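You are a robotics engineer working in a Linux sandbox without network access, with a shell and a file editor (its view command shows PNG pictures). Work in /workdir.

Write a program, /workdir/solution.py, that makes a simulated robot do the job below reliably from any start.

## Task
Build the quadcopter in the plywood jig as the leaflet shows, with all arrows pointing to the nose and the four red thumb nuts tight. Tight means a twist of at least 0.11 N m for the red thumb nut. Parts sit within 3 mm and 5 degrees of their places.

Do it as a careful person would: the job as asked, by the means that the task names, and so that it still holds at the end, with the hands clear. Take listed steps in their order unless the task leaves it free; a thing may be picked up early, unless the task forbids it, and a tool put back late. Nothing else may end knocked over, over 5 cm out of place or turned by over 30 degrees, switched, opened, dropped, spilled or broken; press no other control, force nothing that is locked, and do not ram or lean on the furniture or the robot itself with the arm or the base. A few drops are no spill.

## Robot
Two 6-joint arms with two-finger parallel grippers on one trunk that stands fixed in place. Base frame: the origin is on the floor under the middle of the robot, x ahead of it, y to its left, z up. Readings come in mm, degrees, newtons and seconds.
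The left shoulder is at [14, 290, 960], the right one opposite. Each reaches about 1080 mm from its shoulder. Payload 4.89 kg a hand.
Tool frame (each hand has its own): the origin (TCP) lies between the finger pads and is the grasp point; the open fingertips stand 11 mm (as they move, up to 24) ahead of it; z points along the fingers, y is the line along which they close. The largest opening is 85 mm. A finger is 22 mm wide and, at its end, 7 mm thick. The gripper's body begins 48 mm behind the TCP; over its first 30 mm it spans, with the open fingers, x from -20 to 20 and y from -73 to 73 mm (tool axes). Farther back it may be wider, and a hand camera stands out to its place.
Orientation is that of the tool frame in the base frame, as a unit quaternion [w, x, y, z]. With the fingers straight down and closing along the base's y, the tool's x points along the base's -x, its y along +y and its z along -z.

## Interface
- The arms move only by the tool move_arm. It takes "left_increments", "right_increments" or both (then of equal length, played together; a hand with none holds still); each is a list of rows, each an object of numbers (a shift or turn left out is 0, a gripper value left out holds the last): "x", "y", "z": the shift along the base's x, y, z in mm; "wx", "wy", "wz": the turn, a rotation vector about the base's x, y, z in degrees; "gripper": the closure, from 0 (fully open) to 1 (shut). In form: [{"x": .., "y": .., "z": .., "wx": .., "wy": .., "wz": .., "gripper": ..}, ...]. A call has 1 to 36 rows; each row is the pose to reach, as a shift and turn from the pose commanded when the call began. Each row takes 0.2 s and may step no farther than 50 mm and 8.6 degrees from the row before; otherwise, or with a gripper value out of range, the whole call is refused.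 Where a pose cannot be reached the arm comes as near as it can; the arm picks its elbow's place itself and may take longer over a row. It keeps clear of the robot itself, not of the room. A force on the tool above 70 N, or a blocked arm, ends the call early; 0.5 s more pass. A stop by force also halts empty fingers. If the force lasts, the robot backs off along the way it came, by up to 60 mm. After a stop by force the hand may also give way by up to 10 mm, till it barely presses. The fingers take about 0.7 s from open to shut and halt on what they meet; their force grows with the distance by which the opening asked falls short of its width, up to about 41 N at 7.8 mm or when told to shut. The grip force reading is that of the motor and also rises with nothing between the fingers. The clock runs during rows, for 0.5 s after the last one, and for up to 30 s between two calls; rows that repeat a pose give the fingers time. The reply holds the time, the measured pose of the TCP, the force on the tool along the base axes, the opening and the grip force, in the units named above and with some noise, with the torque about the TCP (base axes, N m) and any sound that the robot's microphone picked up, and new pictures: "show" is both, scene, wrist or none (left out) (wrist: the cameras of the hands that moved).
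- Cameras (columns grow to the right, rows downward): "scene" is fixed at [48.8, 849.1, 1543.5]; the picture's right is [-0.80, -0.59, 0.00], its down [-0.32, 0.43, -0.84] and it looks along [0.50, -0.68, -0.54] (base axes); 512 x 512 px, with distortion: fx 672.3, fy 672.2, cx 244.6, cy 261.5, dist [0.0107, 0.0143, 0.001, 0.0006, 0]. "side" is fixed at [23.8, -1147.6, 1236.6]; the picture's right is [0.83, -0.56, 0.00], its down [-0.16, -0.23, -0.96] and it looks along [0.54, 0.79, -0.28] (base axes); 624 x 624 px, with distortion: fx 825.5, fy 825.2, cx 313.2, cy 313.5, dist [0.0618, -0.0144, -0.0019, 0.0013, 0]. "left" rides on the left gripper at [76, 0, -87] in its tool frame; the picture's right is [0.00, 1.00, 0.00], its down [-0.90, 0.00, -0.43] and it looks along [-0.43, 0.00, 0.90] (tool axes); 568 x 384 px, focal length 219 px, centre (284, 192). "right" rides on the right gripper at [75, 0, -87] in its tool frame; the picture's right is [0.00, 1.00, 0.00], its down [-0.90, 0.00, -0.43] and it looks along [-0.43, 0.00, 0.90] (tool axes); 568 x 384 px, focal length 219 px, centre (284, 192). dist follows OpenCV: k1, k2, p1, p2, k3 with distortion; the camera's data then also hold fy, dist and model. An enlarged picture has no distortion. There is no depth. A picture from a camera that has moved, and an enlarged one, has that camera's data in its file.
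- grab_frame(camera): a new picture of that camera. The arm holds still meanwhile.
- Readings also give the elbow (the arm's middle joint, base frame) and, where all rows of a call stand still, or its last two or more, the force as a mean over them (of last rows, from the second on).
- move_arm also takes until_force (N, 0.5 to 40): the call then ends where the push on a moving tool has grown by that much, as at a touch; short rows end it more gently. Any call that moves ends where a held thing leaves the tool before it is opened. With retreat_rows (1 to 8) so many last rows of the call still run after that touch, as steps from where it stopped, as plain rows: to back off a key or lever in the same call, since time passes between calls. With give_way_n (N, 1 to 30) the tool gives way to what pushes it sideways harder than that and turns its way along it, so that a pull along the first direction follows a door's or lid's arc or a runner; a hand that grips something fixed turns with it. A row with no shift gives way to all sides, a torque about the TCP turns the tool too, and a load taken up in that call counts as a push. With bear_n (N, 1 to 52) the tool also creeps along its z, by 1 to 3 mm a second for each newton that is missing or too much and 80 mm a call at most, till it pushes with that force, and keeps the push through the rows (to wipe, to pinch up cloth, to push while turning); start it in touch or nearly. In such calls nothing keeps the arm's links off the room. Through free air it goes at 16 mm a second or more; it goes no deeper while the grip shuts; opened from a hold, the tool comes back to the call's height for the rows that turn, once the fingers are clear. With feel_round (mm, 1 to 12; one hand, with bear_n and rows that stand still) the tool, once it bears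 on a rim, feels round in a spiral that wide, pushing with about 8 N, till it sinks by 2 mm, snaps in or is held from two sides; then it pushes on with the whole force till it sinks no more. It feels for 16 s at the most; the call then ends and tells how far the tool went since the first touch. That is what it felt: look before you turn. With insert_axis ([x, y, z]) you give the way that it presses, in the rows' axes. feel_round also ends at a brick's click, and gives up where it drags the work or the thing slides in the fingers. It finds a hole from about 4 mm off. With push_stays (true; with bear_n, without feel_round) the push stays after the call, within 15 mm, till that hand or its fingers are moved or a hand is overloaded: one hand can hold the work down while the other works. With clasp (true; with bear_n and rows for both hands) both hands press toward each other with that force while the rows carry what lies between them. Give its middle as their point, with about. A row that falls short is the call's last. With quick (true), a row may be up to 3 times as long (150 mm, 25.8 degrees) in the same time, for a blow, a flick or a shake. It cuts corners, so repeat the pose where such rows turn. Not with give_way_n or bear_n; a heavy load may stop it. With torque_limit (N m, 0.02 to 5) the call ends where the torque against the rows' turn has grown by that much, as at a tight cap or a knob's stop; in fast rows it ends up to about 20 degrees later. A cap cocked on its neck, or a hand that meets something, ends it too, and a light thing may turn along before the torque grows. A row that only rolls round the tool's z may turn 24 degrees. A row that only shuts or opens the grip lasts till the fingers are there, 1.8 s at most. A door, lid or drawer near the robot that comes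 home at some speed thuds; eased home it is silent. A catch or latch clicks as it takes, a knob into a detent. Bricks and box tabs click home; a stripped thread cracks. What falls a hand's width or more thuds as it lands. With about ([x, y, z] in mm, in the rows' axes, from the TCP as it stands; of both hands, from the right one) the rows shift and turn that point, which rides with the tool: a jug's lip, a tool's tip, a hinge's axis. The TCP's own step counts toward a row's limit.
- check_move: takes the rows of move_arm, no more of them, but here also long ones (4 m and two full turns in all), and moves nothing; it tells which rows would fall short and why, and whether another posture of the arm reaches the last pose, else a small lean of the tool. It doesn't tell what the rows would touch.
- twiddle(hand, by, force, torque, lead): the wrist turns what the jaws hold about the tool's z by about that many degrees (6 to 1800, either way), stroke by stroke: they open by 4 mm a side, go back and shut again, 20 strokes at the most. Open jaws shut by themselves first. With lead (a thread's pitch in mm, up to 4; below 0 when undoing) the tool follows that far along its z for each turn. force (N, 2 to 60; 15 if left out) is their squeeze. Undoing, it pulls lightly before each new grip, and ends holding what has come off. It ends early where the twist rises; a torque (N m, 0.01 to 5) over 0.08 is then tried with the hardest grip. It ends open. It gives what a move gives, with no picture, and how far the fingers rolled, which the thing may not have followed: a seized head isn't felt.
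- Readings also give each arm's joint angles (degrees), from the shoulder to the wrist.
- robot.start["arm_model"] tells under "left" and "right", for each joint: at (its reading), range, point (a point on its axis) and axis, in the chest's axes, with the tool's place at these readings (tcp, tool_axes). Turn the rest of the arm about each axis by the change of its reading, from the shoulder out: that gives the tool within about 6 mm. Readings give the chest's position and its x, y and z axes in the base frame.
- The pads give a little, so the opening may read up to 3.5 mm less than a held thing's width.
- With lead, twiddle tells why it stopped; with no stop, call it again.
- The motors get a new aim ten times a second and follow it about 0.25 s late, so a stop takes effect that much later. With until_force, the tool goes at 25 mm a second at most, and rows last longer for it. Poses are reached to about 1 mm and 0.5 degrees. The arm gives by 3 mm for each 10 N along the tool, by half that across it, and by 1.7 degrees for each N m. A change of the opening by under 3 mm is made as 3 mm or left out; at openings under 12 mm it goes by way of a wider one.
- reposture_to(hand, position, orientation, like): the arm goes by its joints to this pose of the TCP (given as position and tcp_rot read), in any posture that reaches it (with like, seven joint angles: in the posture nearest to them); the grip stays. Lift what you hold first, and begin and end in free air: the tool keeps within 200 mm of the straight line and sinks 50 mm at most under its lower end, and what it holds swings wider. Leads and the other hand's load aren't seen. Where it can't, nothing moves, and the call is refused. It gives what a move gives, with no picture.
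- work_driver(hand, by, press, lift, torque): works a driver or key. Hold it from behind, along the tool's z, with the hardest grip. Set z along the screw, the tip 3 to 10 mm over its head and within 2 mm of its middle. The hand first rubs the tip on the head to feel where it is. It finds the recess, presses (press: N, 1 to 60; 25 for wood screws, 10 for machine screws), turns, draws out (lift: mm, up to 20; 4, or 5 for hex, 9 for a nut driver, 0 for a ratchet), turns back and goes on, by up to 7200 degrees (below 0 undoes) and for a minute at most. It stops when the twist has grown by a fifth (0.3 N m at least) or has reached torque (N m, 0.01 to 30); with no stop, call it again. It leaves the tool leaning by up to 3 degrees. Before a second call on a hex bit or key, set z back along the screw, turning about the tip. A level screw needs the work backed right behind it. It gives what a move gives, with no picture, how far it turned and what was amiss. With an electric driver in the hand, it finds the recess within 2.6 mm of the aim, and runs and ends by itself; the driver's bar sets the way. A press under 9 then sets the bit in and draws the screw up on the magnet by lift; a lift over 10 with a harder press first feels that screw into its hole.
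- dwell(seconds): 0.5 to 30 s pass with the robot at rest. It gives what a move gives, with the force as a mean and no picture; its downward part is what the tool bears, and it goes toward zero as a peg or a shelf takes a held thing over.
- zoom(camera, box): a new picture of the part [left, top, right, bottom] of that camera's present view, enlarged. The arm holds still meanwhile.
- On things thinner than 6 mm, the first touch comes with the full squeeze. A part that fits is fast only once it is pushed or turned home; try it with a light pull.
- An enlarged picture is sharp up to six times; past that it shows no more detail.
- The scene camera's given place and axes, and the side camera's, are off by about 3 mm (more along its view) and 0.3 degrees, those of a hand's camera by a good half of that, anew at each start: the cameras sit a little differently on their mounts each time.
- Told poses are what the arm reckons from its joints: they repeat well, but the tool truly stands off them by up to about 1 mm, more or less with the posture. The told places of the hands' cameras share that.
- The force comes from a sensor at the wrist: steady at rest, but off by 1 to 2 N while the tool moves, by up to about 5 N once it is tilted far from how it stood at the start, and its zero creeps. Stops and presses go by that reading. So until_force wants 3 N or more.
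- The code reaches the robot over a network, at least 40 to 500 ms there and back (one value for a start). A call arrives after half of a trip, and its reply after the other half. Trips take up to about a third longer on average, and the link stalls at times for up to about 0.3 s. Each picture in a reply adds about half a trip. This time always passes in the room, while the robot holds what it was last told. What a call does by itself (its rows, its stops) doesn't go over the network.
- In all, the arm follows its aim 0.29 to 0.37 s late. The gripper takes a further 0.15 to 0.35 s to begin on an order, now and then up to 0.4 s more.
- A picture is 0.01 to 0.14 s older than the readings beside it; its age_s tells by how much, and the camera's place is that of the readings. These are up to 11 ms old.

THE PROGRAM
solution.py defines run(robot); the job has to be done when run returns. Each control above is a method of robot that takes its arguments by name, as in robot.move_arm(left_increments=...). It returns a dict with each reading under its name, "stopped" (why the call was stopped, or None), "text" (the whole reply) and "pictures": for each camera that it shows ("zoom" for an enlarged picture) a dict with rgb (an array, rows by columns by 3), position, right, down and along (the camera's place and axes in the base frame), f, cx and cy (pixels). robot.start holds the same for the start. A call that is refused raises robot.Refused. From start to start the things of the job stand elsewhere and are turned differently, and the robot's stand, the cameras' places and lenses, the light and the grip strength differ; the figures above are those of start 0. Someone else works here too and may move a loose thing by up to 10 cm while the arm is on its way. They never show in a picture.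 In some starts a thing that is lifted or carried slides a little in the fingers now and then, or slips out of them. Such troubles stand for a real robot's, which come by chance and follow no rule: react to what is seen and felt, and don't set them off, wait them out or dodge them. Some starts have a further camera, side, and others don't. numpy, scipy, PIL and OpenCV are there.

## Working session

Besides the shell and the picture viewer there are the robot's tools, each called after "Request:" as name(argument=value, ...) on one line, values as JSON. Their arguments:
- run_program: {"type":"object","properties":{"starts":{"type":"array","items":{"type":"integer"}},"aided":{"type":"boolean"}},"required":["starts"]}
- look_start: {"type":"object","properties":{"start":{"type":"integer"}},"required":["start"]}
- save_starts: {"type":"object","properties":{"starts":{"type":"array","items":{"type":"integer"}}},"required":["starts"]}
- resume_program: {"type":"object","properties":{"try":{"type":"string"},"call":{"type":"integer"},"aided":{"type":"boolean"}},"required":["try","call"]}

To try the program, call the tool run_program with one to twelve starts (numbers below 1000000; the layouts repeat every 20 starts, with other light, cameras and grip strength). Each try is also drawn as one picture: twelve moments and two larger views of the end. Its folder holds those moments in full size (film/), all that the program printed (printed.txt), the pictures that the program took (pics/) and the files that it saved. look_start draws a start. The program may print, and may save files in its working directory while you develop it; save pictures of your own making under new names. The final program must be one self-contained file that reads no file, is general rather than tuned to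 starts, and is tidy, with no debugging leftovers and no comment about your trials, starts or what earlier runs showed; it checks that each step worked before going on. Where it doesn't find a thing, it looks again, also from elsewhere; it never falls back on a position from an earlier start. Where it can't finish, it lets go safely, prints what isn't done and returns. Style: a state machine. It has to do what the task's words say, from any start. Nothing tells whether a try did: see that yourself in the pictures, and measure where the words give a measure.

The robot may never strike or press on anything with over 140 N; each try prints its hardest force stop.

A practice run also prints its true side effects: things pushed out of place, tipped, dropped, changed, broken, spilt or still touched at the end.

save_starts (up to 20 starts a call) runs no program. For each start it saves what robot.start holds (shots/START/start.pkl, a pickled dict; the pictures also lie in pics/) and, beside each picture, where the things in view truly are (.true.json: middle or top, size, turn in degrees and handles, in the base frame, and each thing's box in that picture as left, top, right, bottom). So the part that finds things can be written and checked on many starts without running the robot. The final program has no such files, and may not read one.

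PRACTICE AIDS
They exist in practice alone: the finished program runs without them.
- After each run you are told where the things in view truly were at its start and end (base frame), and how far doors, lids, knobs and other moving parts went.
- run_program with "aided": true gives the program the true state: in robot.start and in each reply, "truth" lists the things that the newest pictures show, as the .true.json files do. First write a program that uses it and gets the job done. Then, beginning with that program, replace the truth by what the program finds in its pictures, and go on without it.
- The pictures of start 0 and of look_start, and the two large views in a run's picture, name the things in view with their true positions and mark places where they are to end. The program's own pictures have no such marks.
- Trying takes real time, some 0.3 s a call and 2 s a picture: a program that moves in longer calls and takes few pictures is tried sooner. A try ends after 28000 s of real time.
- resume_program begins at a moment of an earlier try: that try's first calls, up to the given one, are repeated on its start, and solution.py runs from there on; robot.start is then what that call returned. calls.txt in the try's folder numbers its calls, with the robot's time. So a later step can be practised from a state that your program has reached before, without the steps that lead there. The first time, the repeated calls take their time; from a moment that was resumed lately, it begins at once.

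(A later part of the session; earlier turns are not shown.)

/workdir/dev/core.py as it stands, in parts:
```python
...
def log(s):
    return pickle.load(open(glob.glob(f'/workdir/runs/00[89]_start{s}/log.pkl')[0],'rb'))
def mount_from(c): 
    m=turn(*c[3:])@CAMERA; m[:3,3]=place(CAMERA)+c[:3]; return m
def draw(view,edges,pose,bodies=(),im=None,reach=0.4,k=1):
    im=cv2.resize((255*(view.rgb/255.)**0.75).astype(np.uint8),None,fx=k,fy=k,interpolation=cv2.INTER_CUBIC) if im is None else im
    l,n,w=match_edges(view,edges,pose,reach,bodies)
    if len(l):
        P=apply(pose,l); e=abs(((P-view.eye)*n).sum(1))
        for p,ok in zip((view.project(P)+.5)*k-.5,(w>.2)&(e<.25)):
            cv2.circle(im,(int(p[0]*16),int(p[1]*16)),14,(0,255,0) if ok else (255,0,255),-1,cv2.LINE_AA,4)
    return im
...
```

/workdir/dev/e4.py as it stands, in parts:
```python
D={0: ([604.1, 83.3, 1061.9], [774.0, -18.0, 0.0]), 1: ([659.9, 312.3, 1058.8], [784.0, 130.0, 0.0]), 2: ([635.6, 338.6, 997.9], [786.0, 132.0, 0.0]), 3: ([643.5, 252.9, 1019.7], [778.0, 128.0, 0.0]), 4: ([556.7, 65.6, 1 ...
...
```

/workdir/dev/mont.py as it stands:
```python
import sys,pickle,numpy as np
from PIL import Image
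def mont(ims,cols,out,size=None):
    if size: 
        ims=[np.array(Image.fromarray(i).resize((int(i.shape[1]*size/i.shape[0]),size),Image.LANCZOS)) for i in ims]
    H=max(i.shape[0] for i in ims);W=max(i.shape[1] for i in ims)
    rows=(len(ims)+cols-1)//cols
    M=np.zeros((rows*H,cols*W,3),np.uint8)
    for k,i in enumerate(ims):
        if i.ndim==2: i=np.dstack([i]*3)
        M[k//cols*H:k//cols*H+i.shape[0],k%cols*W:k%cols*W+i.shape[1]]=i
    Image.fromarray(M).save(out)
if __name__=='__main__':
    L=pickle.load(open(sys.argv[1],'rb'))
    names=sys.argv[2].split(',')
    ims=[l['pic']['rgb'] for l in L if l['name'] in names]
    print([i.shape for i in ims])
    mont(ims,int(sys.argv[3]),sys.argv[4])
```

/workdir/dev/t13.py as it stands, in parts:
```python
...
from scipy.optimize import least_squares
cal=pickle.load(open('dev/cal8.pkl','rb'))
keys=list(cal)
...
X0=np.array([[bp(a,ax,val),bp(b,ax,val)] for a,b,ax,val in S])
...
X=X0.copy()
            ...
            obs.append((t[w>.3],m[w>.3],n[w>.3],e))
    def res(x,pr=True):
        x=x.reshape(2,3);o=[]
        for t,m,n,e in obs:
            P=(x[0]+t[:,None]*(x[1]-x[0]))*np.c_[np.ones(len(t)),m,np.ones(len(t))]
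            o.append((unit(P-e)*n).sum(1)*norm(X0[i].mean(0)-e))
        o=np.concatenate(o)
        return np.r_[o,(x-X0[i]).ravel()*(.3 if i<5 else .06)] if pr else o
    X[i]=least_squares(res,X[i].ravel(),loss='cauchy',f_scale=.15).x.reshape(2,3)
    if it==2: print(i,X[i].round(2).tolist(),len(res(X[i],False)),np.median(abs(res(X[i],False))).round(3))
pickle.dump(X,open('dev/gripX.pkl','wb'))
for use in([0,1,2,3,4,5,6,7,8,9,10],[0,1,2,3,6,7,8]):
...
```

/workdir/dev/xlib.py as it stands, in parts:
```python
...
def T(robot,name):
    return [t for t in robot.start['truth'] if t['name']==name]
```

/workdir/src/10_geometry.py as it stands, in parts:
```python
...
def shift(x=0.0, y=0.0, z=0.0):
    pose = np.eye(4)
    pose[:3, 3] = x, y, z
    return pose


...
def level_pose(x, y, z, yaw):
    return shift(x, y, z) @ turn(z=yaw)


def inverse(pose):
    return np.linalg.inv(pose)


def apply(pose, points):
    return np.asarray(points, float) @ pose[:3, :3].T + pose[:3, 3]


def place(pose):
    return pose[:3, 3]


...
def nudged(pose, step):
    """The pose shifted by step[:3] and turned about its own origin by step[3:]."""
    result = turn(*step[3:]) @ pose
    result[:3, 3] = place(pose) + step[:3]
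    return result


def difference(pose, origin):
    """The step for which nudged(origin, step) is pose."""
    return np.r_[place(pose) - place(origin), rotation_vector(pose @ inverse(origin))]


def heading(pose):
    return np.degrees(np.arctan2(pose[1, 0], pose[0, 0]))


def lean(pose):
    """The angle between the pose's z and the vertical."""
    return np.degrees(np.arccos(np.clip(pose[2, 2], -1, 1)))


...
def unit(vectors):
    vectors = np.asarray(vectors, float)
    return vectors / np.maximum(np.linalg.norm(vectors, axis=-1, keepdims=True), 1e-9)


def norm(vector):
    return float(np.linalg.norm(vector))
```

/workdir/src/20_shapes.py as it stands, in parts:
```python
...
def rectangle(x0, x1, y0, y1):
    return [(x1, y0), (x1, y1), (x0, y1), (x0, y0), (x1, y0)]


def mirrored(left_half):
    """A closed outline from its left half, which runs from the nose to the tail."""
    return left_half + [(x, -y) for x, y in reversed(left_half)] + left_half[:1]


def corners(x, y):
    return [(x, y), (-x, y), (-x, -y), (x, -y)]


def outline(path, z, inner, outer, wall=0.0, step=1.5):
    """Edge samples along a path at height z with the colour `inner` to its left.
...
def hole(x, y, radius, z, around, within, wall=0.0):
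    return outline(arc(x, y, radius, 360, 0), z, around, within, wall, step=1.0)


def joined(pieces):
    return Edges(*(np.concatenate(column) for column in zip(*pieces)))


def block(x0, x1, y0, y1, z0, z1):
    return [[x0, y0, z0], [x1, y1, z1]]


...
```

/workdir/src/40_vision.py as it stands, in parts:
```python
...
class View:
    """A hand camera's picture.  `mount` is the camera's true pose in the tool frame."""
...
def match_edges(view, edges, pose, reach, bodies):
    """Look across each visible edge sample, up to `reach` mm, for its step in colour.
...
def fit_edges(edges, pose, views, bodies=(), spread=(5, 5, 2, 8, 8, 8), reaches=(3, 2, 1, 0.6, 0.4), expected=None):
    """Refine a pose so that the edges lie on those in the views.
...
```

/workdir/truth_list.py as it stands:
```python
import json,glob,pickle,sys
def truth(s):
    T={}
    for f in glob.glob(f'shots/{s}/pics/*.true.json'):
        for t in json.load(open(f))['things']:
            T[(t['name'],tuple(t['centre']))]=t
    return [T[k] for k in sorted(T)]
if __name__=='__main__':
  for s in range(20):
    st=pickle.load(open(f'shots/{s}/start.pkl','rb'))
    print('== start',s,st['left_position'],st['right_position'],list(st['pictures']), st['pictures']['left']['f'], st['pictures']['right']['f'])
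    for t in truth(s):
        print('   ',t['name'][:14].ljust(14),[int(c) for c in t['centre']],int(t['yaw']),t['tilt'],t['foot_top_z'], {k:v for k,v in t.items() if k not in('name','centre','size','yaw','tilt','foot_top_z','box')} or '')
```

```bash
cd /workdir; python - <<'E'
s=open('dev/t13.py').read()
s=s.replace("x=x.reshape(2,3);o=[]","p=x;x=mk(p);o=[]").replace("(x-X0[i]).ravel()*(.3 if i<5 else .06)","p[2:]*(.5 if i<5 else .1)")
s=s.replace("    def res(x,pr=True):","""    ry=unit(X0[i]-place(CAMERA)); nn=unit(np.cross(ry[0],ry[1]))
    mk=lambda p:X0[i]+p[:2,None]*nn+p[2:,None]*ry
    def res(x,pr=True):""")
s=s.replace("X[i]=least_squares(res,X[i].ravel(),loss='cauchy',f_scale=.15).x.reshape(2,3)","pp=least_squares(res,np.zeros(4),loss='cauchy',f_scale=.15).x; X[i]=mk(pp)").replace("res(X[i],False)","res(pp,False)")
s=s.replace("    if it==2: print(i,","    if it==2: print(i,pp,")
open('dev/t13.py','w').write(s)
E
python dev/t13.py 2>&1 | cut -c1-150 | head -50
```

```text
0 [-0.22 -0.63  0.05  0.04] [[-10.83, -42.71, -24.43], [-11.63, -43.08, 5.1]] 283 0.145
1 [ 0.04 -0.05  0.01  0.02] [[-5.45, -42.47, 11.06], [5.4, -42.56, 11.27]] 279 0.104
2 [0.25 0.25 0.06 0.05] [[8.81, -44.09, 11.19], [8.83, -50.2, 11.18]] 248 0.114
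3 [-0.57 -0.55  0.12  0.08] [[11.24, -44.03, -24.93], [11.26, -43.98, 5.08]] 276 0.146
4 [0.43 0.52 0.07 0.17] [[11.22, -49.16, 5.09], [11.21, -49.15, -24.9]] 238 0.15
5 [  0.08   0.2  -35.18 -38.43] [[16.49, -21.22, -58.22], [16.14, -29.51, -48.51]] 288 0.17
6 [  0.11   0.11 -24.68 -25.41] [[6.08, -8.37, -45.55], [6.4, -15.86, -45.74]] 480 0.101
7 [ -0.06   0.03 -23.68 -24.32] [[5.5, -0.61, -47.27], [5.78, -7.38, -45.61]] 505 0.127
8 [  0.11   0.18 -32.18 -29.2 ] [[12.11, -14.98, -49.64], [9.88, -15.51, -49.99]] 574 0.17
9 [  0.23   0.02 -33.39 -34.8 ] [[3.6, -17.95, -47.09], [4.65, -20.65, -49.11]] 465 0.136
10 [  0.16   0.21 -23.16 -21.51] [[4.82, -21.42, -49.63], [3.55, -24.96, -51.99]] 272 0.139
[[ 0.07  0.01 -0.25  0.01  0.2   0.11  0.43 -0.14 -0.    0.98]
 [ 0.04 -0.06  0.23  0.   -0.06  0.   -0.07 -0.06  0.15  0.99]
 [ 0.47  0.32 -0.1   0.07 -0.03  0.1   0.41  0.06 -0.14  0.98]
 [-0.09  0.09 -0.13  0.03  0.11  0.13  0.13 -0.13  0.02  0.99]
 [-0.34  0.23  0.04  0.14  0.02 -0.05 -0.31  0.04  0.06  0.94]
 [-1.29 -0.25 -0.34 -0.    0.31 -0.05 -0.72 -0.18  0.06  0.96]
 [-0.89 -0.22 -0.64 -0.05  0.28 -0.12 -0.35  0.04 -0.27  0.98]
 [ 0.29  0.18 -0.14  0.01 -0.12 -0.05  0.06  0.23 -0.3   0.98]
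 [-0.16 -0.12 -0.13  0.03  0.05 -0.01 -0.06 -0.17 -0.07  0.99]
 [ 0.17 -0.05 -0.03 -0.   -0.07 -0.07  0.05  0.05 -0.11  0.99]
 [ 0.02  0.17  0.08  0.04 -0.01  0.03 -0.01  0.06  0.06  0.99]
 [ 0.37  0.18  0.02 -0.02 -0.07  0.23  0.24 -0.09 -0.06  0.99]]
rms [0.51 0.18 0.24 0.05 0.15 0.1  0.31 0.12 0.14 0.98]
[[ 0.09  0.01 -0.25  0.03  0.18  0.09  0.43 -0.15 -0.02  0.98]
 [ 0.04  0.12  0.21  0.06 -0.05  0.05 -0.05 -0.06  0.15  0.99]
 [ 0.51  0.39 -0.11  0.09 -0.04  0.12  0.43  0.07 -0.17  0.98]
 [-0.08  0.09 -0.13  0.02  0.11  0.13  0.12 -0.13  0.01  1.  ]
 [-0.29  0.22  0.02  0.16 -0.   -0.07 -0.3   0.02  0.02  0.93]
 [-1.31 -0.15 -0.35  0.04  0.31 -0.02 -0.73 -0.19  0.07  0.95]
 [-0.94 -0.25 -0.68 -0.06  0.32 -0.13 -0.35  0.04 -0.27  1.  ]
 [ 0.29  0.27 -0.14  0.04 -0.12 -0.03  0.06  0.23 -0.3   0.99]
 [-0.18 -0.07 -0.15  0.05  0.07  0.01 -0.05 -0.17 -0.06  1.  ]
 [ 0.15 -0.08 -0.02 -0.02 -0.07 -0.08  0.03  0.06 -0.1   1.  ]
 [ 0.04  0.16  0.06  0.03 -0.02  0.04  0.01  0.07  0.04  1.  ]
 [ 0.4   0.31  0.01  0.04 -0.07  0.26  0.26 -0.1  -0.09  1.  ]]
rms [0.52 0.21 0.25 0.06 0.15 0.11 0.32 0.12 0.14 0.99]
```

```bash
cd /workdir; cat > dev/t14.py <<'E'
from core import *
from scipy.optimize import least_squares
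cal=pickle.load(open('dev/cal8.pkl','rb')); X=pickle.load(open('dev/gripX.pkl','rb'))[[0,1,2,3,4,6,7,8]]
sign=np.array([1,1,1,-1,-1,1,1,1])
c0=place(CAMERA)
for i in (5,6,7):
    r=X[i]-c0; X[i]=c0+r*((14-c0[0])/r[:,:1])
def edges(X):
    P=[];T=[];C=[]
    for i in range(len(X)):
        a,b=X[i]
        for m in (1,-1):
            p,q=(a,b) if m>0 else (b*[1,-1,1],a*[1,-1,1])
            t=(np.arange(12)+.5)/12
            P.append(p+t[:,None]*(q-p));T.append(np.tile(unit(q-p),(12,1)));C.append(np.tile(-sign[i]*np.ones(3)/3**.5,(12,1)))
    return Edges(np.vstack(P),np.vstack(T),np.zeros(24*len(X)),np.vstack(C))
E=edges(X); data=[];M=[]
for s in range(20):
  LL=log(s)
  for h in('left','right'):
    vs=[View(l['pic']) for l in LL if l['name']=='grip' and l['hand']==h]
    for v in vs: v.fingers=(shift(z=-1e4),[block(0,1,0,1,0,1)])
    f=fit_edges(E,vs[0].tool,vs,spread=(3,3,3,.4,.4,.4),reaches=(3,2,1,.6,.4,.3))
    m=inverse(f.pose)@vs[0].camera; idx=[];N=[]
    for v in vs:
        l,n,w=match_edges(v,E,f.pose,.3,())
        i=np.argmin(np.linalg.norm(l[:,None]-E.points,axis=2),1); idx.append(i[w>.3]); N.append((n@v.camera[:3,:3])[w>.3])
    data.append((s,h,np.concatenate(idx),np.vstack(N))); M.append(difference(m,CAMERA))
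ry=unit(X-c0); nn=unit(np.cross(ry[:,0],ry[:,1]))[:,None]; D=np.linalg.norm(E.points-c0,axis=1)
mk=lambda p:X+p[:16].reshape(8,2,1)*nn+p[16:32].reshape(8,2,1)*ry
def res(p,sep=False):
    P=edges(mk(p)).points;o=[];pr=[p[16:32]*np.r_[[.5]*10,[.03]*6]*.1]
    for k,(s,h,i,N) in enumerate(data):
        c=p[32+6*k:38+6*k]; m=nudged(CAMERA,c)
        o.append((unit(P[i]-place(m))*(N@m[:3,:3].T)).sum(1)*D[i])
        pr.append(c/[3,3,3,.3,.3,.3]*.1)
        if (s,h) in cal: pr.append((c-cal[s,h][4:])/[.4,.3,.3,.1,.15,.1]*.1)
    return o if sep else np.concatenate(o+pr)
p=least_squares(res,np.r_[np.zeros(32),np.ravel(M)],loss='soft_l1',f_scale=.06,max_nfev=25).x
print(mk(p).round(2).reshape(8,6).tolist()); print([round(float(np.median(abs(o))),3) for o in res(p,True)])
C=p[32:].reshape(-1,6); print(C.mean(0),C.std(0),abs(C).max(0))
d=np.array([C[k]-cal[s,h][4:] for k,(s,h,_,_) in enumerate(data) if (s,h) in cal]); print(d.mean(0),d.std(0))
pickle.dump({(s,h):nudged(CAMERA,C[k]) for k,(s,h,_,_) in enumerate(data)},open('dev/mounts.pkl','wb'))
E
time python dev/t14.py
```

```text
[[-10.39, -42.44, -24.77, -11.11, -42.79, 4.53], [-6.18, -42.82, 11.96, 5.15, -42.68, 11.63], [9.53, -43.66, 10.26, 9.1, -50.05, 10.92], [11.15, -44.1, -24.85, 11.14, -44.1, 5.29], [11.15, -49.21, 5.19, 10.91, -49.39, -24.6], [10.77, -7.81, -48.2, 10.85, -14.85, -48.25], [10.65, -0.53, -50.09, 10.66, -6.84, -48.41], [10.36, -15.38, -48.6, 10.05, -15.46, -50.1]]
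[0.018, 0.015, 0.012, 0.014, 0.023, 0.013, 0.021, 0.014, 0.026, 0.014, 0.024, 0.025, 0.016, 0.014, 0.012, 0.011, 0.014, 0.013, 0.012, 0.009, 0.012, 0.013, 0.013, 0.018, 0.011, 0.017, 0.011, 0.01, 0.02, 0.016, 0.02, 0.012, 0.029, 0.023, 0.013, 0.024, 0.053, 0.021, 0.022, 0.019]
[ 0.06  0.05  0.28 -0.03 -0.01  0.01] [1.17 0.91 1.42 0.11 0.14 0.13] [2.68 2.47 3.05 0.32 0.41 0.31]
[-0.09  0.    0.01  0.    0.05  0.02] [0.51 0.15 0.16 0.03 0.13 0.09]
real	0m13.548s
user	0m18.506s
sys	0m0.415s
```

```bash
cd /workdir; cat > dev/t15.py <<'E'
from core import *
L=pickle.load(open('runs/007_start2/log.pkl','rb'))
from collections import Counter
print(Counter(l['name'] for l in L))
g=lambda n:[(255*(l['pic']['rgb']/255.)**.7).astype(np.uint8) for l in L if l['name'].startswith(n)]
ims=[]
for n in('esc','fc','pod','vtx'): ims+=g(n)[:4]
mont(ims,4,'v/a.png',size=300)
print([(t['name'],t['centre'],t['yaw'],t['tilt'],t['size']) for t in truth(2)])
E
python dev/t15.py
```

```text
Counter({'he': 26, 'plate_obl': 9, 'arm_obl': 9, 'plate_top': 3, 'arm_top': 3, 'esc_obl': 3, 'pod_obl': 3, 'fc_obl': 3, 'vtx_obl': 3, 'deck_top': 2, 'deck_obl': 2, 'spacer_top': 1, 'spacer_obl': 1, 'nut_top': 1, 'nut_obl': 1, 'esc_top': 1, 'pod_top': 1, 'fc_top': 1, 'vtx_top': 1})
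[('battery deck', [863.0, -203.0, 756.0], -90.0, 0, [80.0, 156.0, 5.0]), ('blue motor arm', [820.0, 351.0, 767.0], -76.0, 5, [153.0, 34.0, 51.0]), ('blue motor arm', [894.0, 377.0, 771.0], -92.0, 0, [153.0, 34.0, 51.0]), ('camera pod', [739.0, -148.0, 752.0], 37.0, 0, [35.0, 33.0, 25.0]), ('flight controller', [678.0, -282.0, 744.0], 110.0, 0, [39.0, 39.0, 9.0]), ('frame spacer', [628.0, 91.0, 755.0], -97.0, 0, [12.0, 12.0, 30.0]), ('frame spacer', [644.0, 212.0, 755.0], 15.0, 0, [12.0, 12.0, 30.0]), ('frame spacer', [655.0, -120.0, 755.0], -53.0, 0, [12.0, 12.0, 30.0]), ('frame spacer', [833.0, -281.0, 755.0], 171.0, 0, [12.0, 12.0, 30.0]), ('orange motor arm', [619.0, 335.0, 761.0], -71.0, 5, [153.0, 34.0, 51.0]), ('orange motor arm', [700.0, 377.0, 771.0], -88.0, 0, [153.0, 34.0, 51.0]), ('red thumb nut', [623.0, 142.0, 746.0], -27.0, 0, [16.0, 16.0, 12.0]), ('red thumb nut', [663.0, -53.0, 746.0], -57.0, 0, [16.0, 16.0, 12.0]), ('speed controller', [727.0, -71.0, 745.0], -74.0, 0, [43.0, 53.0, 11.0]), ('stud plate', [777.0, 27.0, 776.0], 142.0, 0, [80.0, 156.0, 49.0]), ('video transmitter', [643.0, -197.0, 756.0], -45.0, 0, [32.0, 63.0, 31.0])]
```

View /workdir/v/a.png

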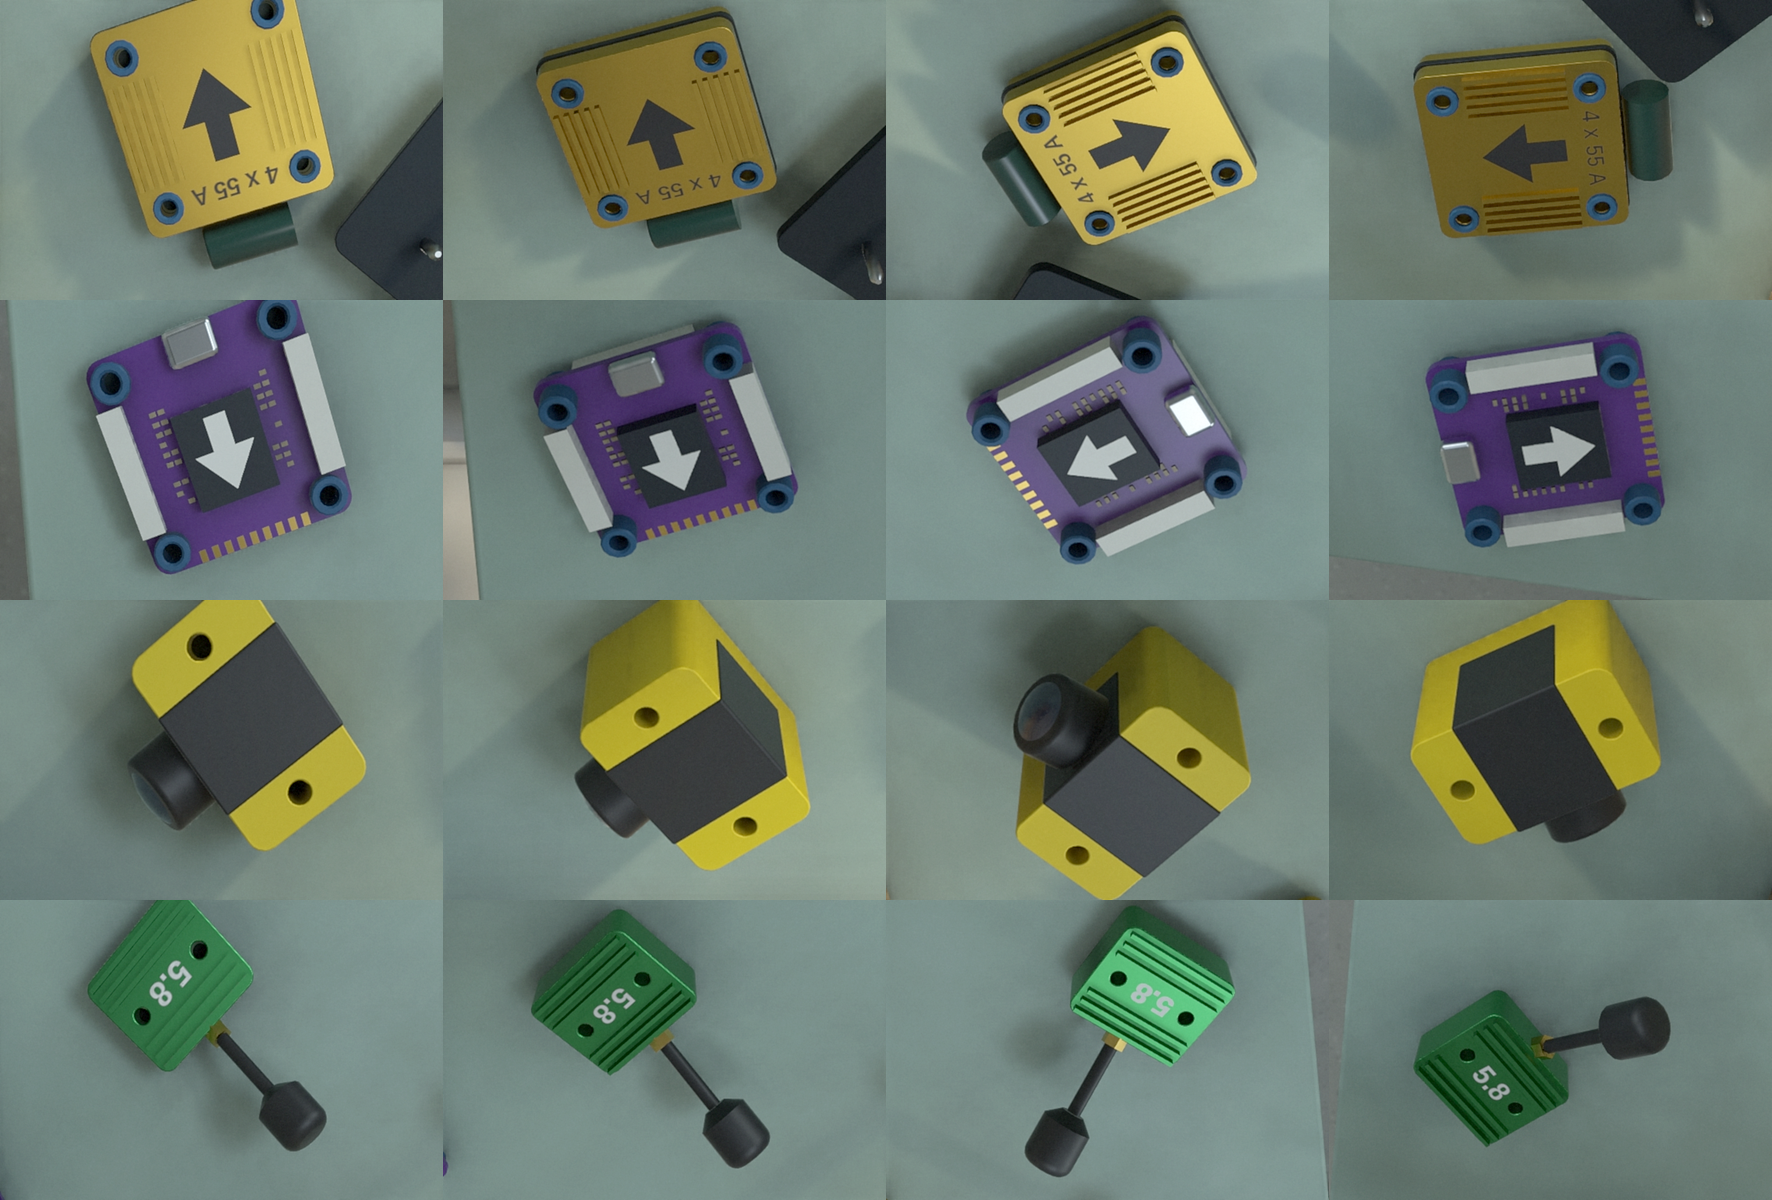

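```bash
cd /workdir; cat > dev/pieces.py <<'E'
from core import *
def rounded(x,y,r): return arc(x-r,y-r,r,0,90)+arc(r-x,y-r,r,90,180)+arc(r-x,r-y,r,180,270)+arc(x-r,r-y,r,270,360)+[(x,y-r)]
def arrow(tail,neck,tip,shaft,head): return mirrored([(tip,0),(neck,head),(neck,shaft),(tail,shaft)])
def side(x0,x1,y,z,a,b,wall=0):
    return [outline([(x1,y),(x0,y)],z,a,b,wall),outline([(x0,-y),(x1,-y)],z,a,b,wall)]
PC={}
PC['esc']=dict(rim=[outline(rounded(21,21,4),10.5,'gold','ground',10.5)],arrow=[outline(arrow(-9,-1,9,2.7,7.4),10.5,'black','gold')],
   grom=[outline(arc(x,y,3.3),10.7,'blue','gold',step=1) for x,y in corners(15.25,15.25)],holes=[hole(x,y,1.8,10.7,'blue','black') for x,y in corners(15.25,15.25)])
PC['fc']=dict(rim=[outline(rounded(19,19,3.5),5,'purple','ground',1.6)],arrow=[outline(arrow(-4.5,1.5,8.5,2,5),8,'white','black')],
   holes=[hole(x,y,1.8,9,'blue','black') for x,y in corners(15.25,15.25)],
   conn=[outline(rectangle(-11.3,11.3,15,19.5),8,'white','purple',3),outline(rectangle(-11.3,11.3,-19.5,-15),8,'white','purple',3)])
PC['pod']=dict(rim=[outline(rounded(11,17.5,3.5),24.5,'yellow','ground',24.5)],mid=side(-10,10,9,24.5,'black','yellow'),holes=[hole(0,y,1.85,24.5,'yellow','black') for y in(13,-13)])
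PC['vtx']=dict(rim=[outline(rounded(14,16,3),12,'green','ground',12)],holes=[hole(0,y,1.85,12,'green','black') for y in(10,-10)])
PC['deck']=dict(rim=[outline(mirrored(arc(74,19,4,0,90)+[(40,23)]+arc(32,32,8,0,180)+[(24,23),(-24,23)]+arc(-32,32,8,0,180)+[(-40,23)]+arc(-74,19,4,90,180)),2,'black','ground',2)],
   pad=[outline(rectangle(-55,55,-18,18),5,'grey','black')],holes=[hole(x,y,2.3,2,'black','ground',2) for x,y in corners(32,32)])
PC['plate']=dict(rim=[outline(mirrored(arc(74,14,4,0,90)+[(52,18),(46,23),(40,23)]+arc(32,32,8,0,180)+[(24,23),(-24,23)]+arc(-32,32,8,0,180)+[(-40,23)]+arc(-74,19,4,90,180)),2,'black','ground',2)],
   arrow=[outline(arrow(33,39.5,47.6,2.3,6),2,'white','black')])
PC['arm']=dict(beam=[outline([(95,6.5),(14.4,7.2),(14.4,-7.2),(95,-6.5)],5,'black','ground',5)],
   plug=[outline(rectangle(56.5,65,-4.5,4.5),9,'yellow','black',4)],
   b1=[outline(rectangle(73.5,89.5,-7.3,7.3),7,'orange','black',2)],b2=[outline(rectangle(103.5,119.5,-7.3,7.3),7,'orange','black',2)],
   h1=[hole(21.57,0,1.75,5,'black','ground',5)],h2=[hole(45.25,0,2.2,5,'black','ground',5)],
   motor=[outline(arc(150,0,15),28,'orange','black')])
PC['spacer']=dict(top=[outline(arc(0,0,6),30,'white','grey',step=1)],hole=[hole(0,0,2.2,30,'white','black')])
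PC['nut']=dict(rim=[outline(arc(0,0,8),12,'red','ground',12,step=1)],hole=[hole(0,0,2.3,12,'red','black')])
L=pickle.load(open('/workdir/runs/007_start2/log.pkl','rb'));cal=pickle.load(open('/workdir/dev/cal2.pkl','rb'))
def get(n): return [View(l['pic'],mount_from(cal[l['hand']])) for l in L if l['name'].startswith(n)]
def piece(E,pose,vs,reach=1.0):
    x=np.zeros(4); 
    for r in (reach,reach*.7,.5,.4):
        out=np.cross(E.tangents,UP)
        E2=E._replace(points=E.points+x[:3]+x[3]*out); A=[];b=[];W=[]
        for v in vs:
            l,n,w=match_edges(v,E2,pose,r,())
            if not len(l): continue
            i=np.argmin(np.linalg.norm(l[:,None,:2]-E2.points[:,:2],axis=2),1); nl=n@pose[:3,:3]
            A.append(np.c_[nl,(nl*out[i]).sum(1)]); b.append(((apply(pose,l)-v.eye)*n).sum(1)); W.append(w)
        A,b,W=np.vstack(A),np.concatenate(b),np.concatenate(W); d=np.zeros(4)
        for _ in range(5):
            e=A@d+b; t=W/(1+(e/(.3*r))**2)**2
            d=np.linalg.solve(A.T@(A*t[:,None])+np.eye(4)*.02,-A.T@(t*b))
        x+=d
    return x,np.mean((W>.2)&(abs(e)<.2))
def study(n,pose,use,spread=(5,5,.01,.01,.01,8),reach=1.5,views=None,sz=300):
    vs=views or get(n); P={k:joined(v) for k,v in PC[n].items()}
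    f=fit_edges(joined([P[k] for k in use]),pose,vs,spread=spread,reaches=(4,3,2,1,.6,.4))
    print(n,place(f.pose),round(heading(f.pose),2),round(lean(f.pose),2),'sup',round(f.support,2))
    for k,E in P.items(): 
        x,s=piece(E,f.pose,vs,reach); print('   ',k,x,round(s,2))
    return [draw(v,joined(P.values()),f.pose) for v in vs],f.pose
def tp(c,yaw,z,off=0): return level_pose(c[0],c[1],z,yaw-90)@shift(off)
E
cat > dev/t16.py <<'E'
from pieces import *
ims=[]
ims+=study('esc',tp((727,-71),-74,740,5),['grom'])[0]
ims+=study('fc',tp((678,-282),110,740),['holes'])[0]
ims+=study('pod',tp((739,-148),37,740,-5.5),['holes','mid'])[0]
ims+=study('vtx',tp((643,-197),-45,740,17.5),['holes','rim'])[0]
mont(ims,4,'v/a.png',size=300)
E
python dev/t16.py
```

```text
esc [720.06 -71.68 740.  ] -163.5 0.0 sup 0.64
    rim [-0.55 -0.35 -1.13 -0.25] 0.6
    arrow [-0.06 -0.32 -1.41 -0.  ] 0.64
    grom [-0.31 -0.26 -0.97  0.31] 0.63
    holes [-0.29 -0.38 -0.6   0.04] 0.7
fc [ 676.04 -281.35  740.  ] 19.83 0.0 sup 0.65
    rim [ 0.67  0.07 -1.62  0.53] 0.38
    arrow [ 0.67  0.44 -1.18  0.26] 0.58
    holes [ 0.11 -0.05 -0.28  0.03] 0.57
    conn [ 0.35  0.46 -0.65  0.31] 0.67
pod [ 734.79 -142.72  740.  ] -52.65 0.0 sup 0.81
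    rim [-0.15  0.24 -0.61  0.05] 0.44
    mid [-0.29  0.28 -0.45 -0.04] 0.5
    holes [-0.3   0.27 -0.44 -0.07] 0.69
vtx [ 628.59 -208.65  740.  ] -134.25 0.0 sup 0.61
    rim [-0.55  0.15 -0.89 -0.22] 0.57
    holes [-0.5  -0.09 -0.99 -0.04] 0.65
```

View /workdir/v/a.png

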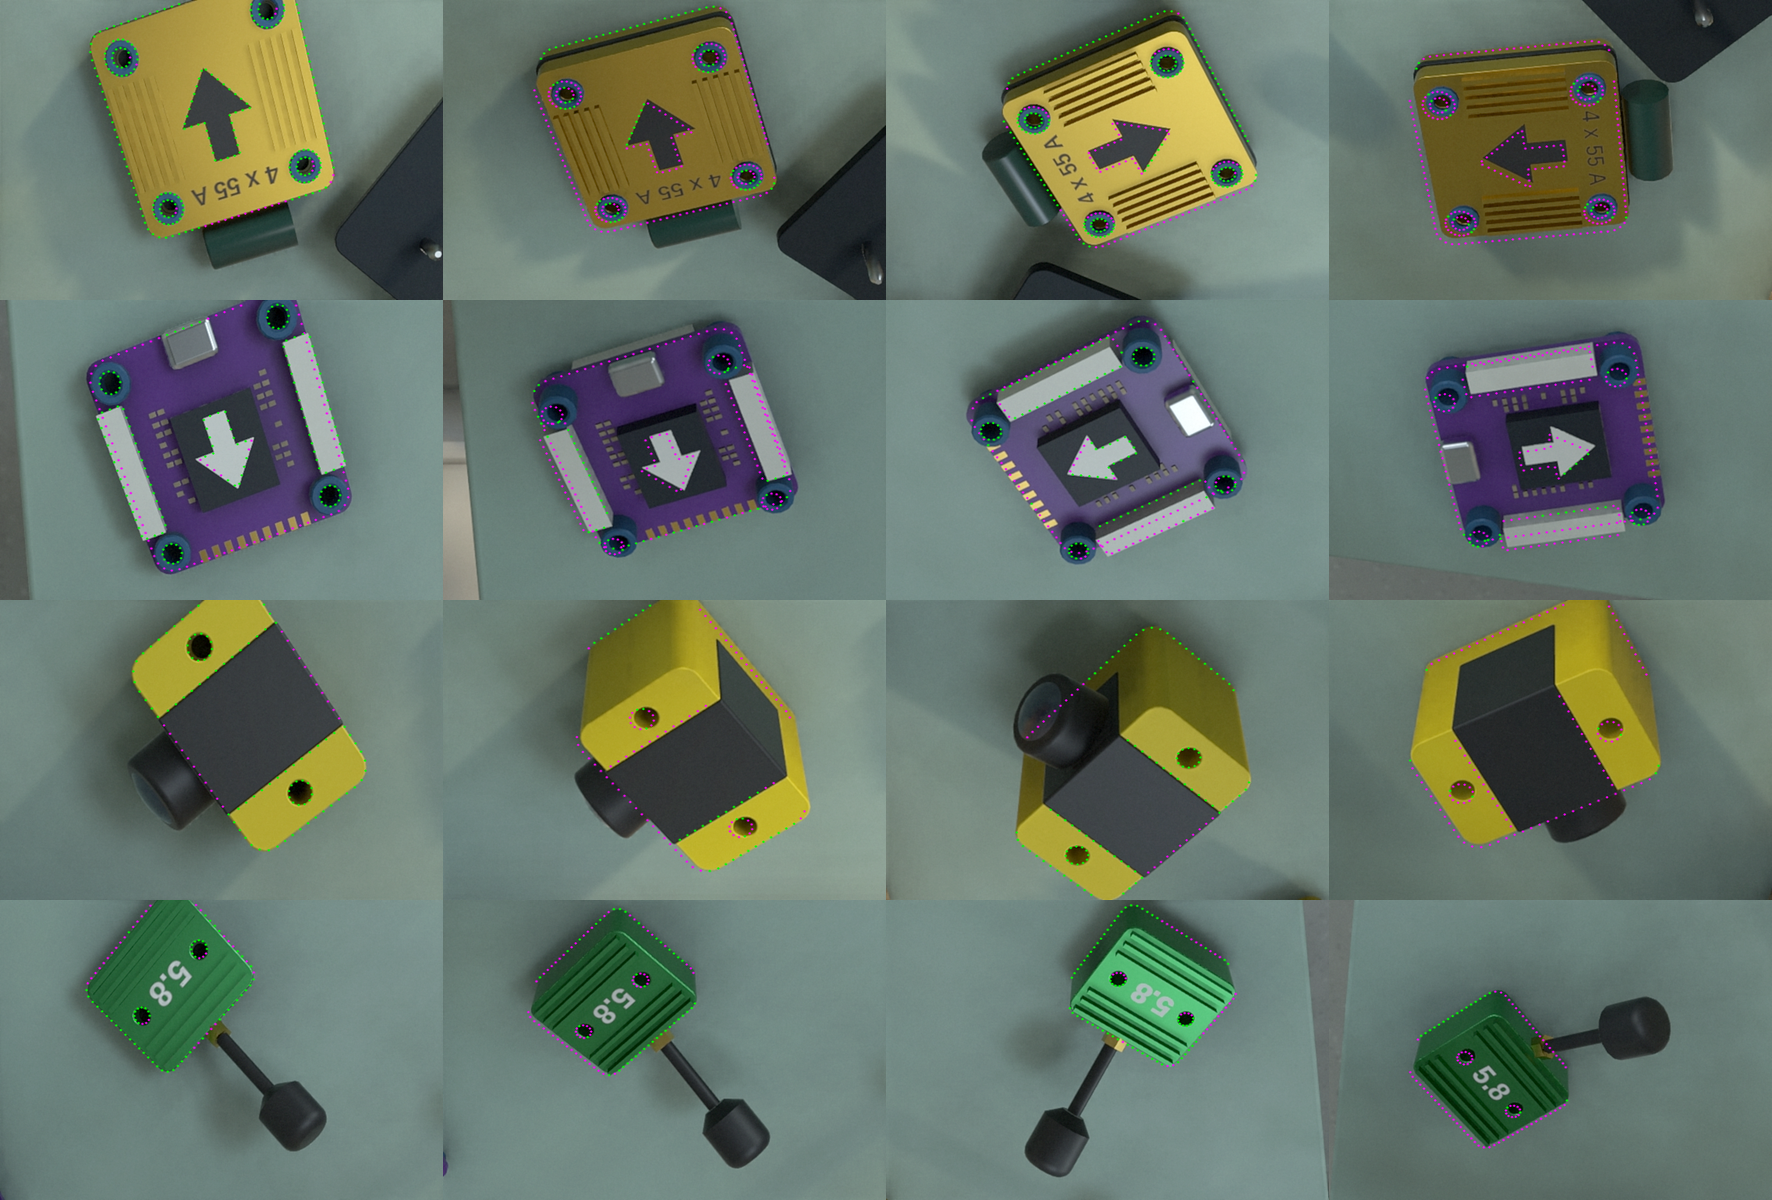

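```bash
cd /workdir; python - <<'E'
s=open('dev/pieces.py').read()
s=s.replace("mount_from(cal[l['hand']])","MT[2,l['hand']]").replace("def get(n)","MT=pickle.load(open('/workdir/dev/mounts.pkl','rb'))\ndef get(n)")
s=s.replace("spread=(5,5,.01,.01,.01,8)","spread=(5,5,3,.01,.01,8)")
open('dev/pieces.py','w').write(s)
E
echo "print([ (difference(MT[2,h],CAMERA),cal[h]) for h in cal])" >> dev/t16.py; python dev/t16.py
```

```text
esc [720.28 -71.29 739.29] -163.89 0.0 sup 0.84
    rim [-0.21  0.03 -0.66 -0.08] 0.63
    arrow [ 0.07  0.02 -0.91  0.04] 0.95
    grom [-0.01  0.08 -0.38  0.21] 0.82
    holes [-0.   -0.01 -0.1   0.03] 0.91
fc [ 676.31 -280.84  738.57] 19.55 0.0 sup 1.0
    rim [ 0.01 -0.06 -0.    0.48] 0.43
    arrow [ 0.2  -0.01  0.24  0.09] 0.79
    holes [ 0.   -0.   -0.   -0.01] 0.84
    conn [ 0.05 -0.03  0.5   0.19] 0.75
pod [ 734.76 -142.23  739.74] -53.1 0.0 sup 0.98
    rim [ 0.02 -0.03 -0.19 -0.  ] 0.66
    mid [-0.01 -0.04  0.11 -0.06] 1.0
    holes [ 0.08  0.   -0.21 -0.04] 0.93
vtx [ 628.78 -208.2   738.91] -134.71 0.0 sup 0.88
    rim [ 0.12  0.12  0.07 -0.19] 0.69
    holes [ 0.12  0.05 -0.01 -0.07] 0.9
[(array([ 1.81, -0.24, -3.05,  0.06, -0.05, -0.12]), array([ 1.76,  0.08, -3.  ,  0.01, -0.  ,  0.21])), (array([-0.81,  0.33,  3.  ,  0.03, -0.15,  0.18]), array([-0.85, -0.3 ,  2.86, -0.  , -0.13, -0.2 ]))]
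```

```bash
cd /workdir; cat >> dev/pieces.py <<'E'
def study2(n,pose,use,spread=(5,5,3,.01,.01,8),views=None,group=1,show=True):
    vs=views or get(n); P={k:joined(v) for k,v in PC[n].items()}; K=list(P)
    f=fit_edges(joined([P[k] for k in use]),pose,vs,spread=spread,reaches=(4,3,2,1,.6,.4)); pose=f.pose
    G=len(vs)//group; X=np.zeros((len(K),5)); T=np.zeros((G,3))
    def cur(j):
        E=P[K[j]];x=X[j]; return E._replace(points=E.points+x[:3]+x[3]*np.cross(E.tangents,UP),walls=E.walls+x[4]*(E.walls>0))
    for r in (1.2,.8,.6,.4,.3,.3):
        A=[];b=[];W=[];I=[]
        for j in range(len(K)):
            E=cur(j); out=np.cross(E.tangents,UP)
            for g,v in enumerate(vs):
                g//=group; ps=pose@shift(*T[g]); l,nn,w=match_edges(v,E,ps,r,())
                if not len(l): continue
                i=np.argmin(np.linalg.norm(l[:,None,:2]-E.points[:,:2],axis=2),1); nl=nn@pose[:3,:3]
                a=np.zeros((len(l),5*len(K)+3*G)); a[:,5*j:5*j+5]=np.c_[nl,(nl*out[i]).sum(1),-nl[:,2]*(l[:,2]<E.points[i,2]-.01)]; a[:,5*len(K)+3*g:][:,:3]=nl
                A.append(a); b.append(((apply(ps,l)-v.eye)*nn).sum(1)); W.append(w); I+=[j]*len(l)
        A,b,W,I=np.vstack(A),np.concatenate(b),np.concatenate(W),np.array(I); d=np.zeros(A.shape[1])
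        pr=np.r_[np.ravel([[1e3,1e3,1e3,.01,.01] if k==use[0] else [.01]*5 for k in K]),[.1]*3*G]; x0=np.r_[X.ravel(),T.ravel()]
        for _ in range(5):
            e=A@d+b; t=W/(1+(e/(.3*r))**2)**2
            d=np.linalg.solve(A.T@(A*t[:,None])+np.diag(pr),-A.T@(t*b)-pr*x0)
        X+=d[:5*len(K)].reshape(-1,5); T+=d[5*len(K):].reshape(-1,3)
    print(n,place(pose),round(heading(pose),2),round(lean(pose),2),'T',abs(T).max(0))
    for j,k in enumerate(K): print('   ',k.ljust(6),X[j],round(np.mean(((W>.2)&(abs(e)<.15))[I==j]),2))
    return [draw(v,joined([cur(j) for j in range(len(K))]),pose@shift(*T[g//group])) for g,v in enumerate(vs)]
E
cat > dev/t16.py <<'E'
from pieces import *
PC['fc']['rim']=[outline(rounded(19,19,3.5),3.6,'purple','ground',1.6)]
study2('esc',tp((727,-71),-74,740,5),['holes','grom'])
study2('fc',tp((678,-282),110,740),['holes'])
study2('pod',tp((739,-148),37,740,-5.5),['holes','mid'])
study2('vtx',tp((643,-197),-45,740,17.5),['holes','rim'])
ims=study2('deck',tp((863,-203),-90,754),['rim'],group=2)
ims+=study2('plate',tp((777,27),142,752),['rim'],group=3)[:4]
a=get('arm'); 
ims+=study2('arm',level_pose(700,377,757,-88)@shift(-90.5),['b1','b2','plug','beam'],spread=(5,5,5,2,3,8),group=3)[:4]
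mont(ims,4,'v/a.png',size=300)
E
python dev/t16.py
```

```text
esc [720.27 -71.29 739.25] -163.9 0.0 T [0.08 0.28 0.43]
    rim    [-0.17  0.02 -0.96  0.12 -1.32] 0.73
    arrow  [ 0.08  0.04 -0.8   0.02  0.  ] 0.99
    grom   [-0.    0.04 -0.04  0.08  0.  ] 0.75
    holes  [ 0.    0.   -0.    0.02  0.  ] 0.92
fc [ 676.31 -280.84  738.57] 19.55 0.0 T [0.16 0.27 0.55]
    rim    [ 0.16 -0.26 -1.    0.73 -0.01] 0.23
    arrow  [ 0.05 -0.    0.22  0.12  0.  ] 0.79
    holes  [-0.   -0.    0.    0.01  0.  ] 1.0
    conn   [ 0.   -0.03  0.86  0.02  0.75] 0.91
pod [ 734.76 -142.23  739.74] -53.1 0.0 T [0.44 0.11 0.19]
    rim    [ 0.03 -0.01 -0.11 -0.02  0.03] 0.72
    mid    [-0.   -0.    0.12 -0.06  0.  ] 1.0
    holes  [ 0.   -0.   -0.   -0.06  0.  ] 0.99
vtx [ 628.78 -208.2   738.91] -134.71 0.0 T [0.23 0.17 0.33]
    rim    [ 0.05  0.09 -0.16 -0.04 -0.47] 0.73
    holes  [ 0.    0.    0.   -0.05  0.  ] 0.85
deck [ 861.68 -202.27  753.67] 180.0 0.0 T [0.1  0.1  0.07]
    rim    [ 0.    0.    0.   -0.09 -0.  ] 0.79
    pad    [ 0.12 -0.29 -0.57 -0.27  0.  ] 0.81
    holes  [ 0.   -0.01 -0.12  0.01 -0.16] 0.82
plate [776.75  27.14 752.26] 52.03 0.0 T [0.26 0.36 0.41]
    rim    [-0.   -0.    0.   -0.12  0.51] 0.69
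    arrow  [-0.15 -0.01  0.37  0.02  0.  ] 0.76
arm [695.91 467.03 757.69] -88.26 1.22 T [0.37 0.38 0.26]
    beam   [0.94 0.29 0.07 0.51 1.05] 0.53
    plug   [ 0.36  0.19 -1.53  0.03 -1.47] 0.61
    b1     [-0.   -0.    0.   -0.19  0.28] 0.68
    b2     [ 0.1   0.15  0.12 -0.19  0.34] 0.69
    h1     [ 0.34  0.14 -0.81 -0.06  0.13] 0.46
    h2     [-0.06  0.32  0.23  0.18 -0.21] 0.17
    motor  [ 0.54  0.34 -2.77  0.9   0.  ] 0.68
```

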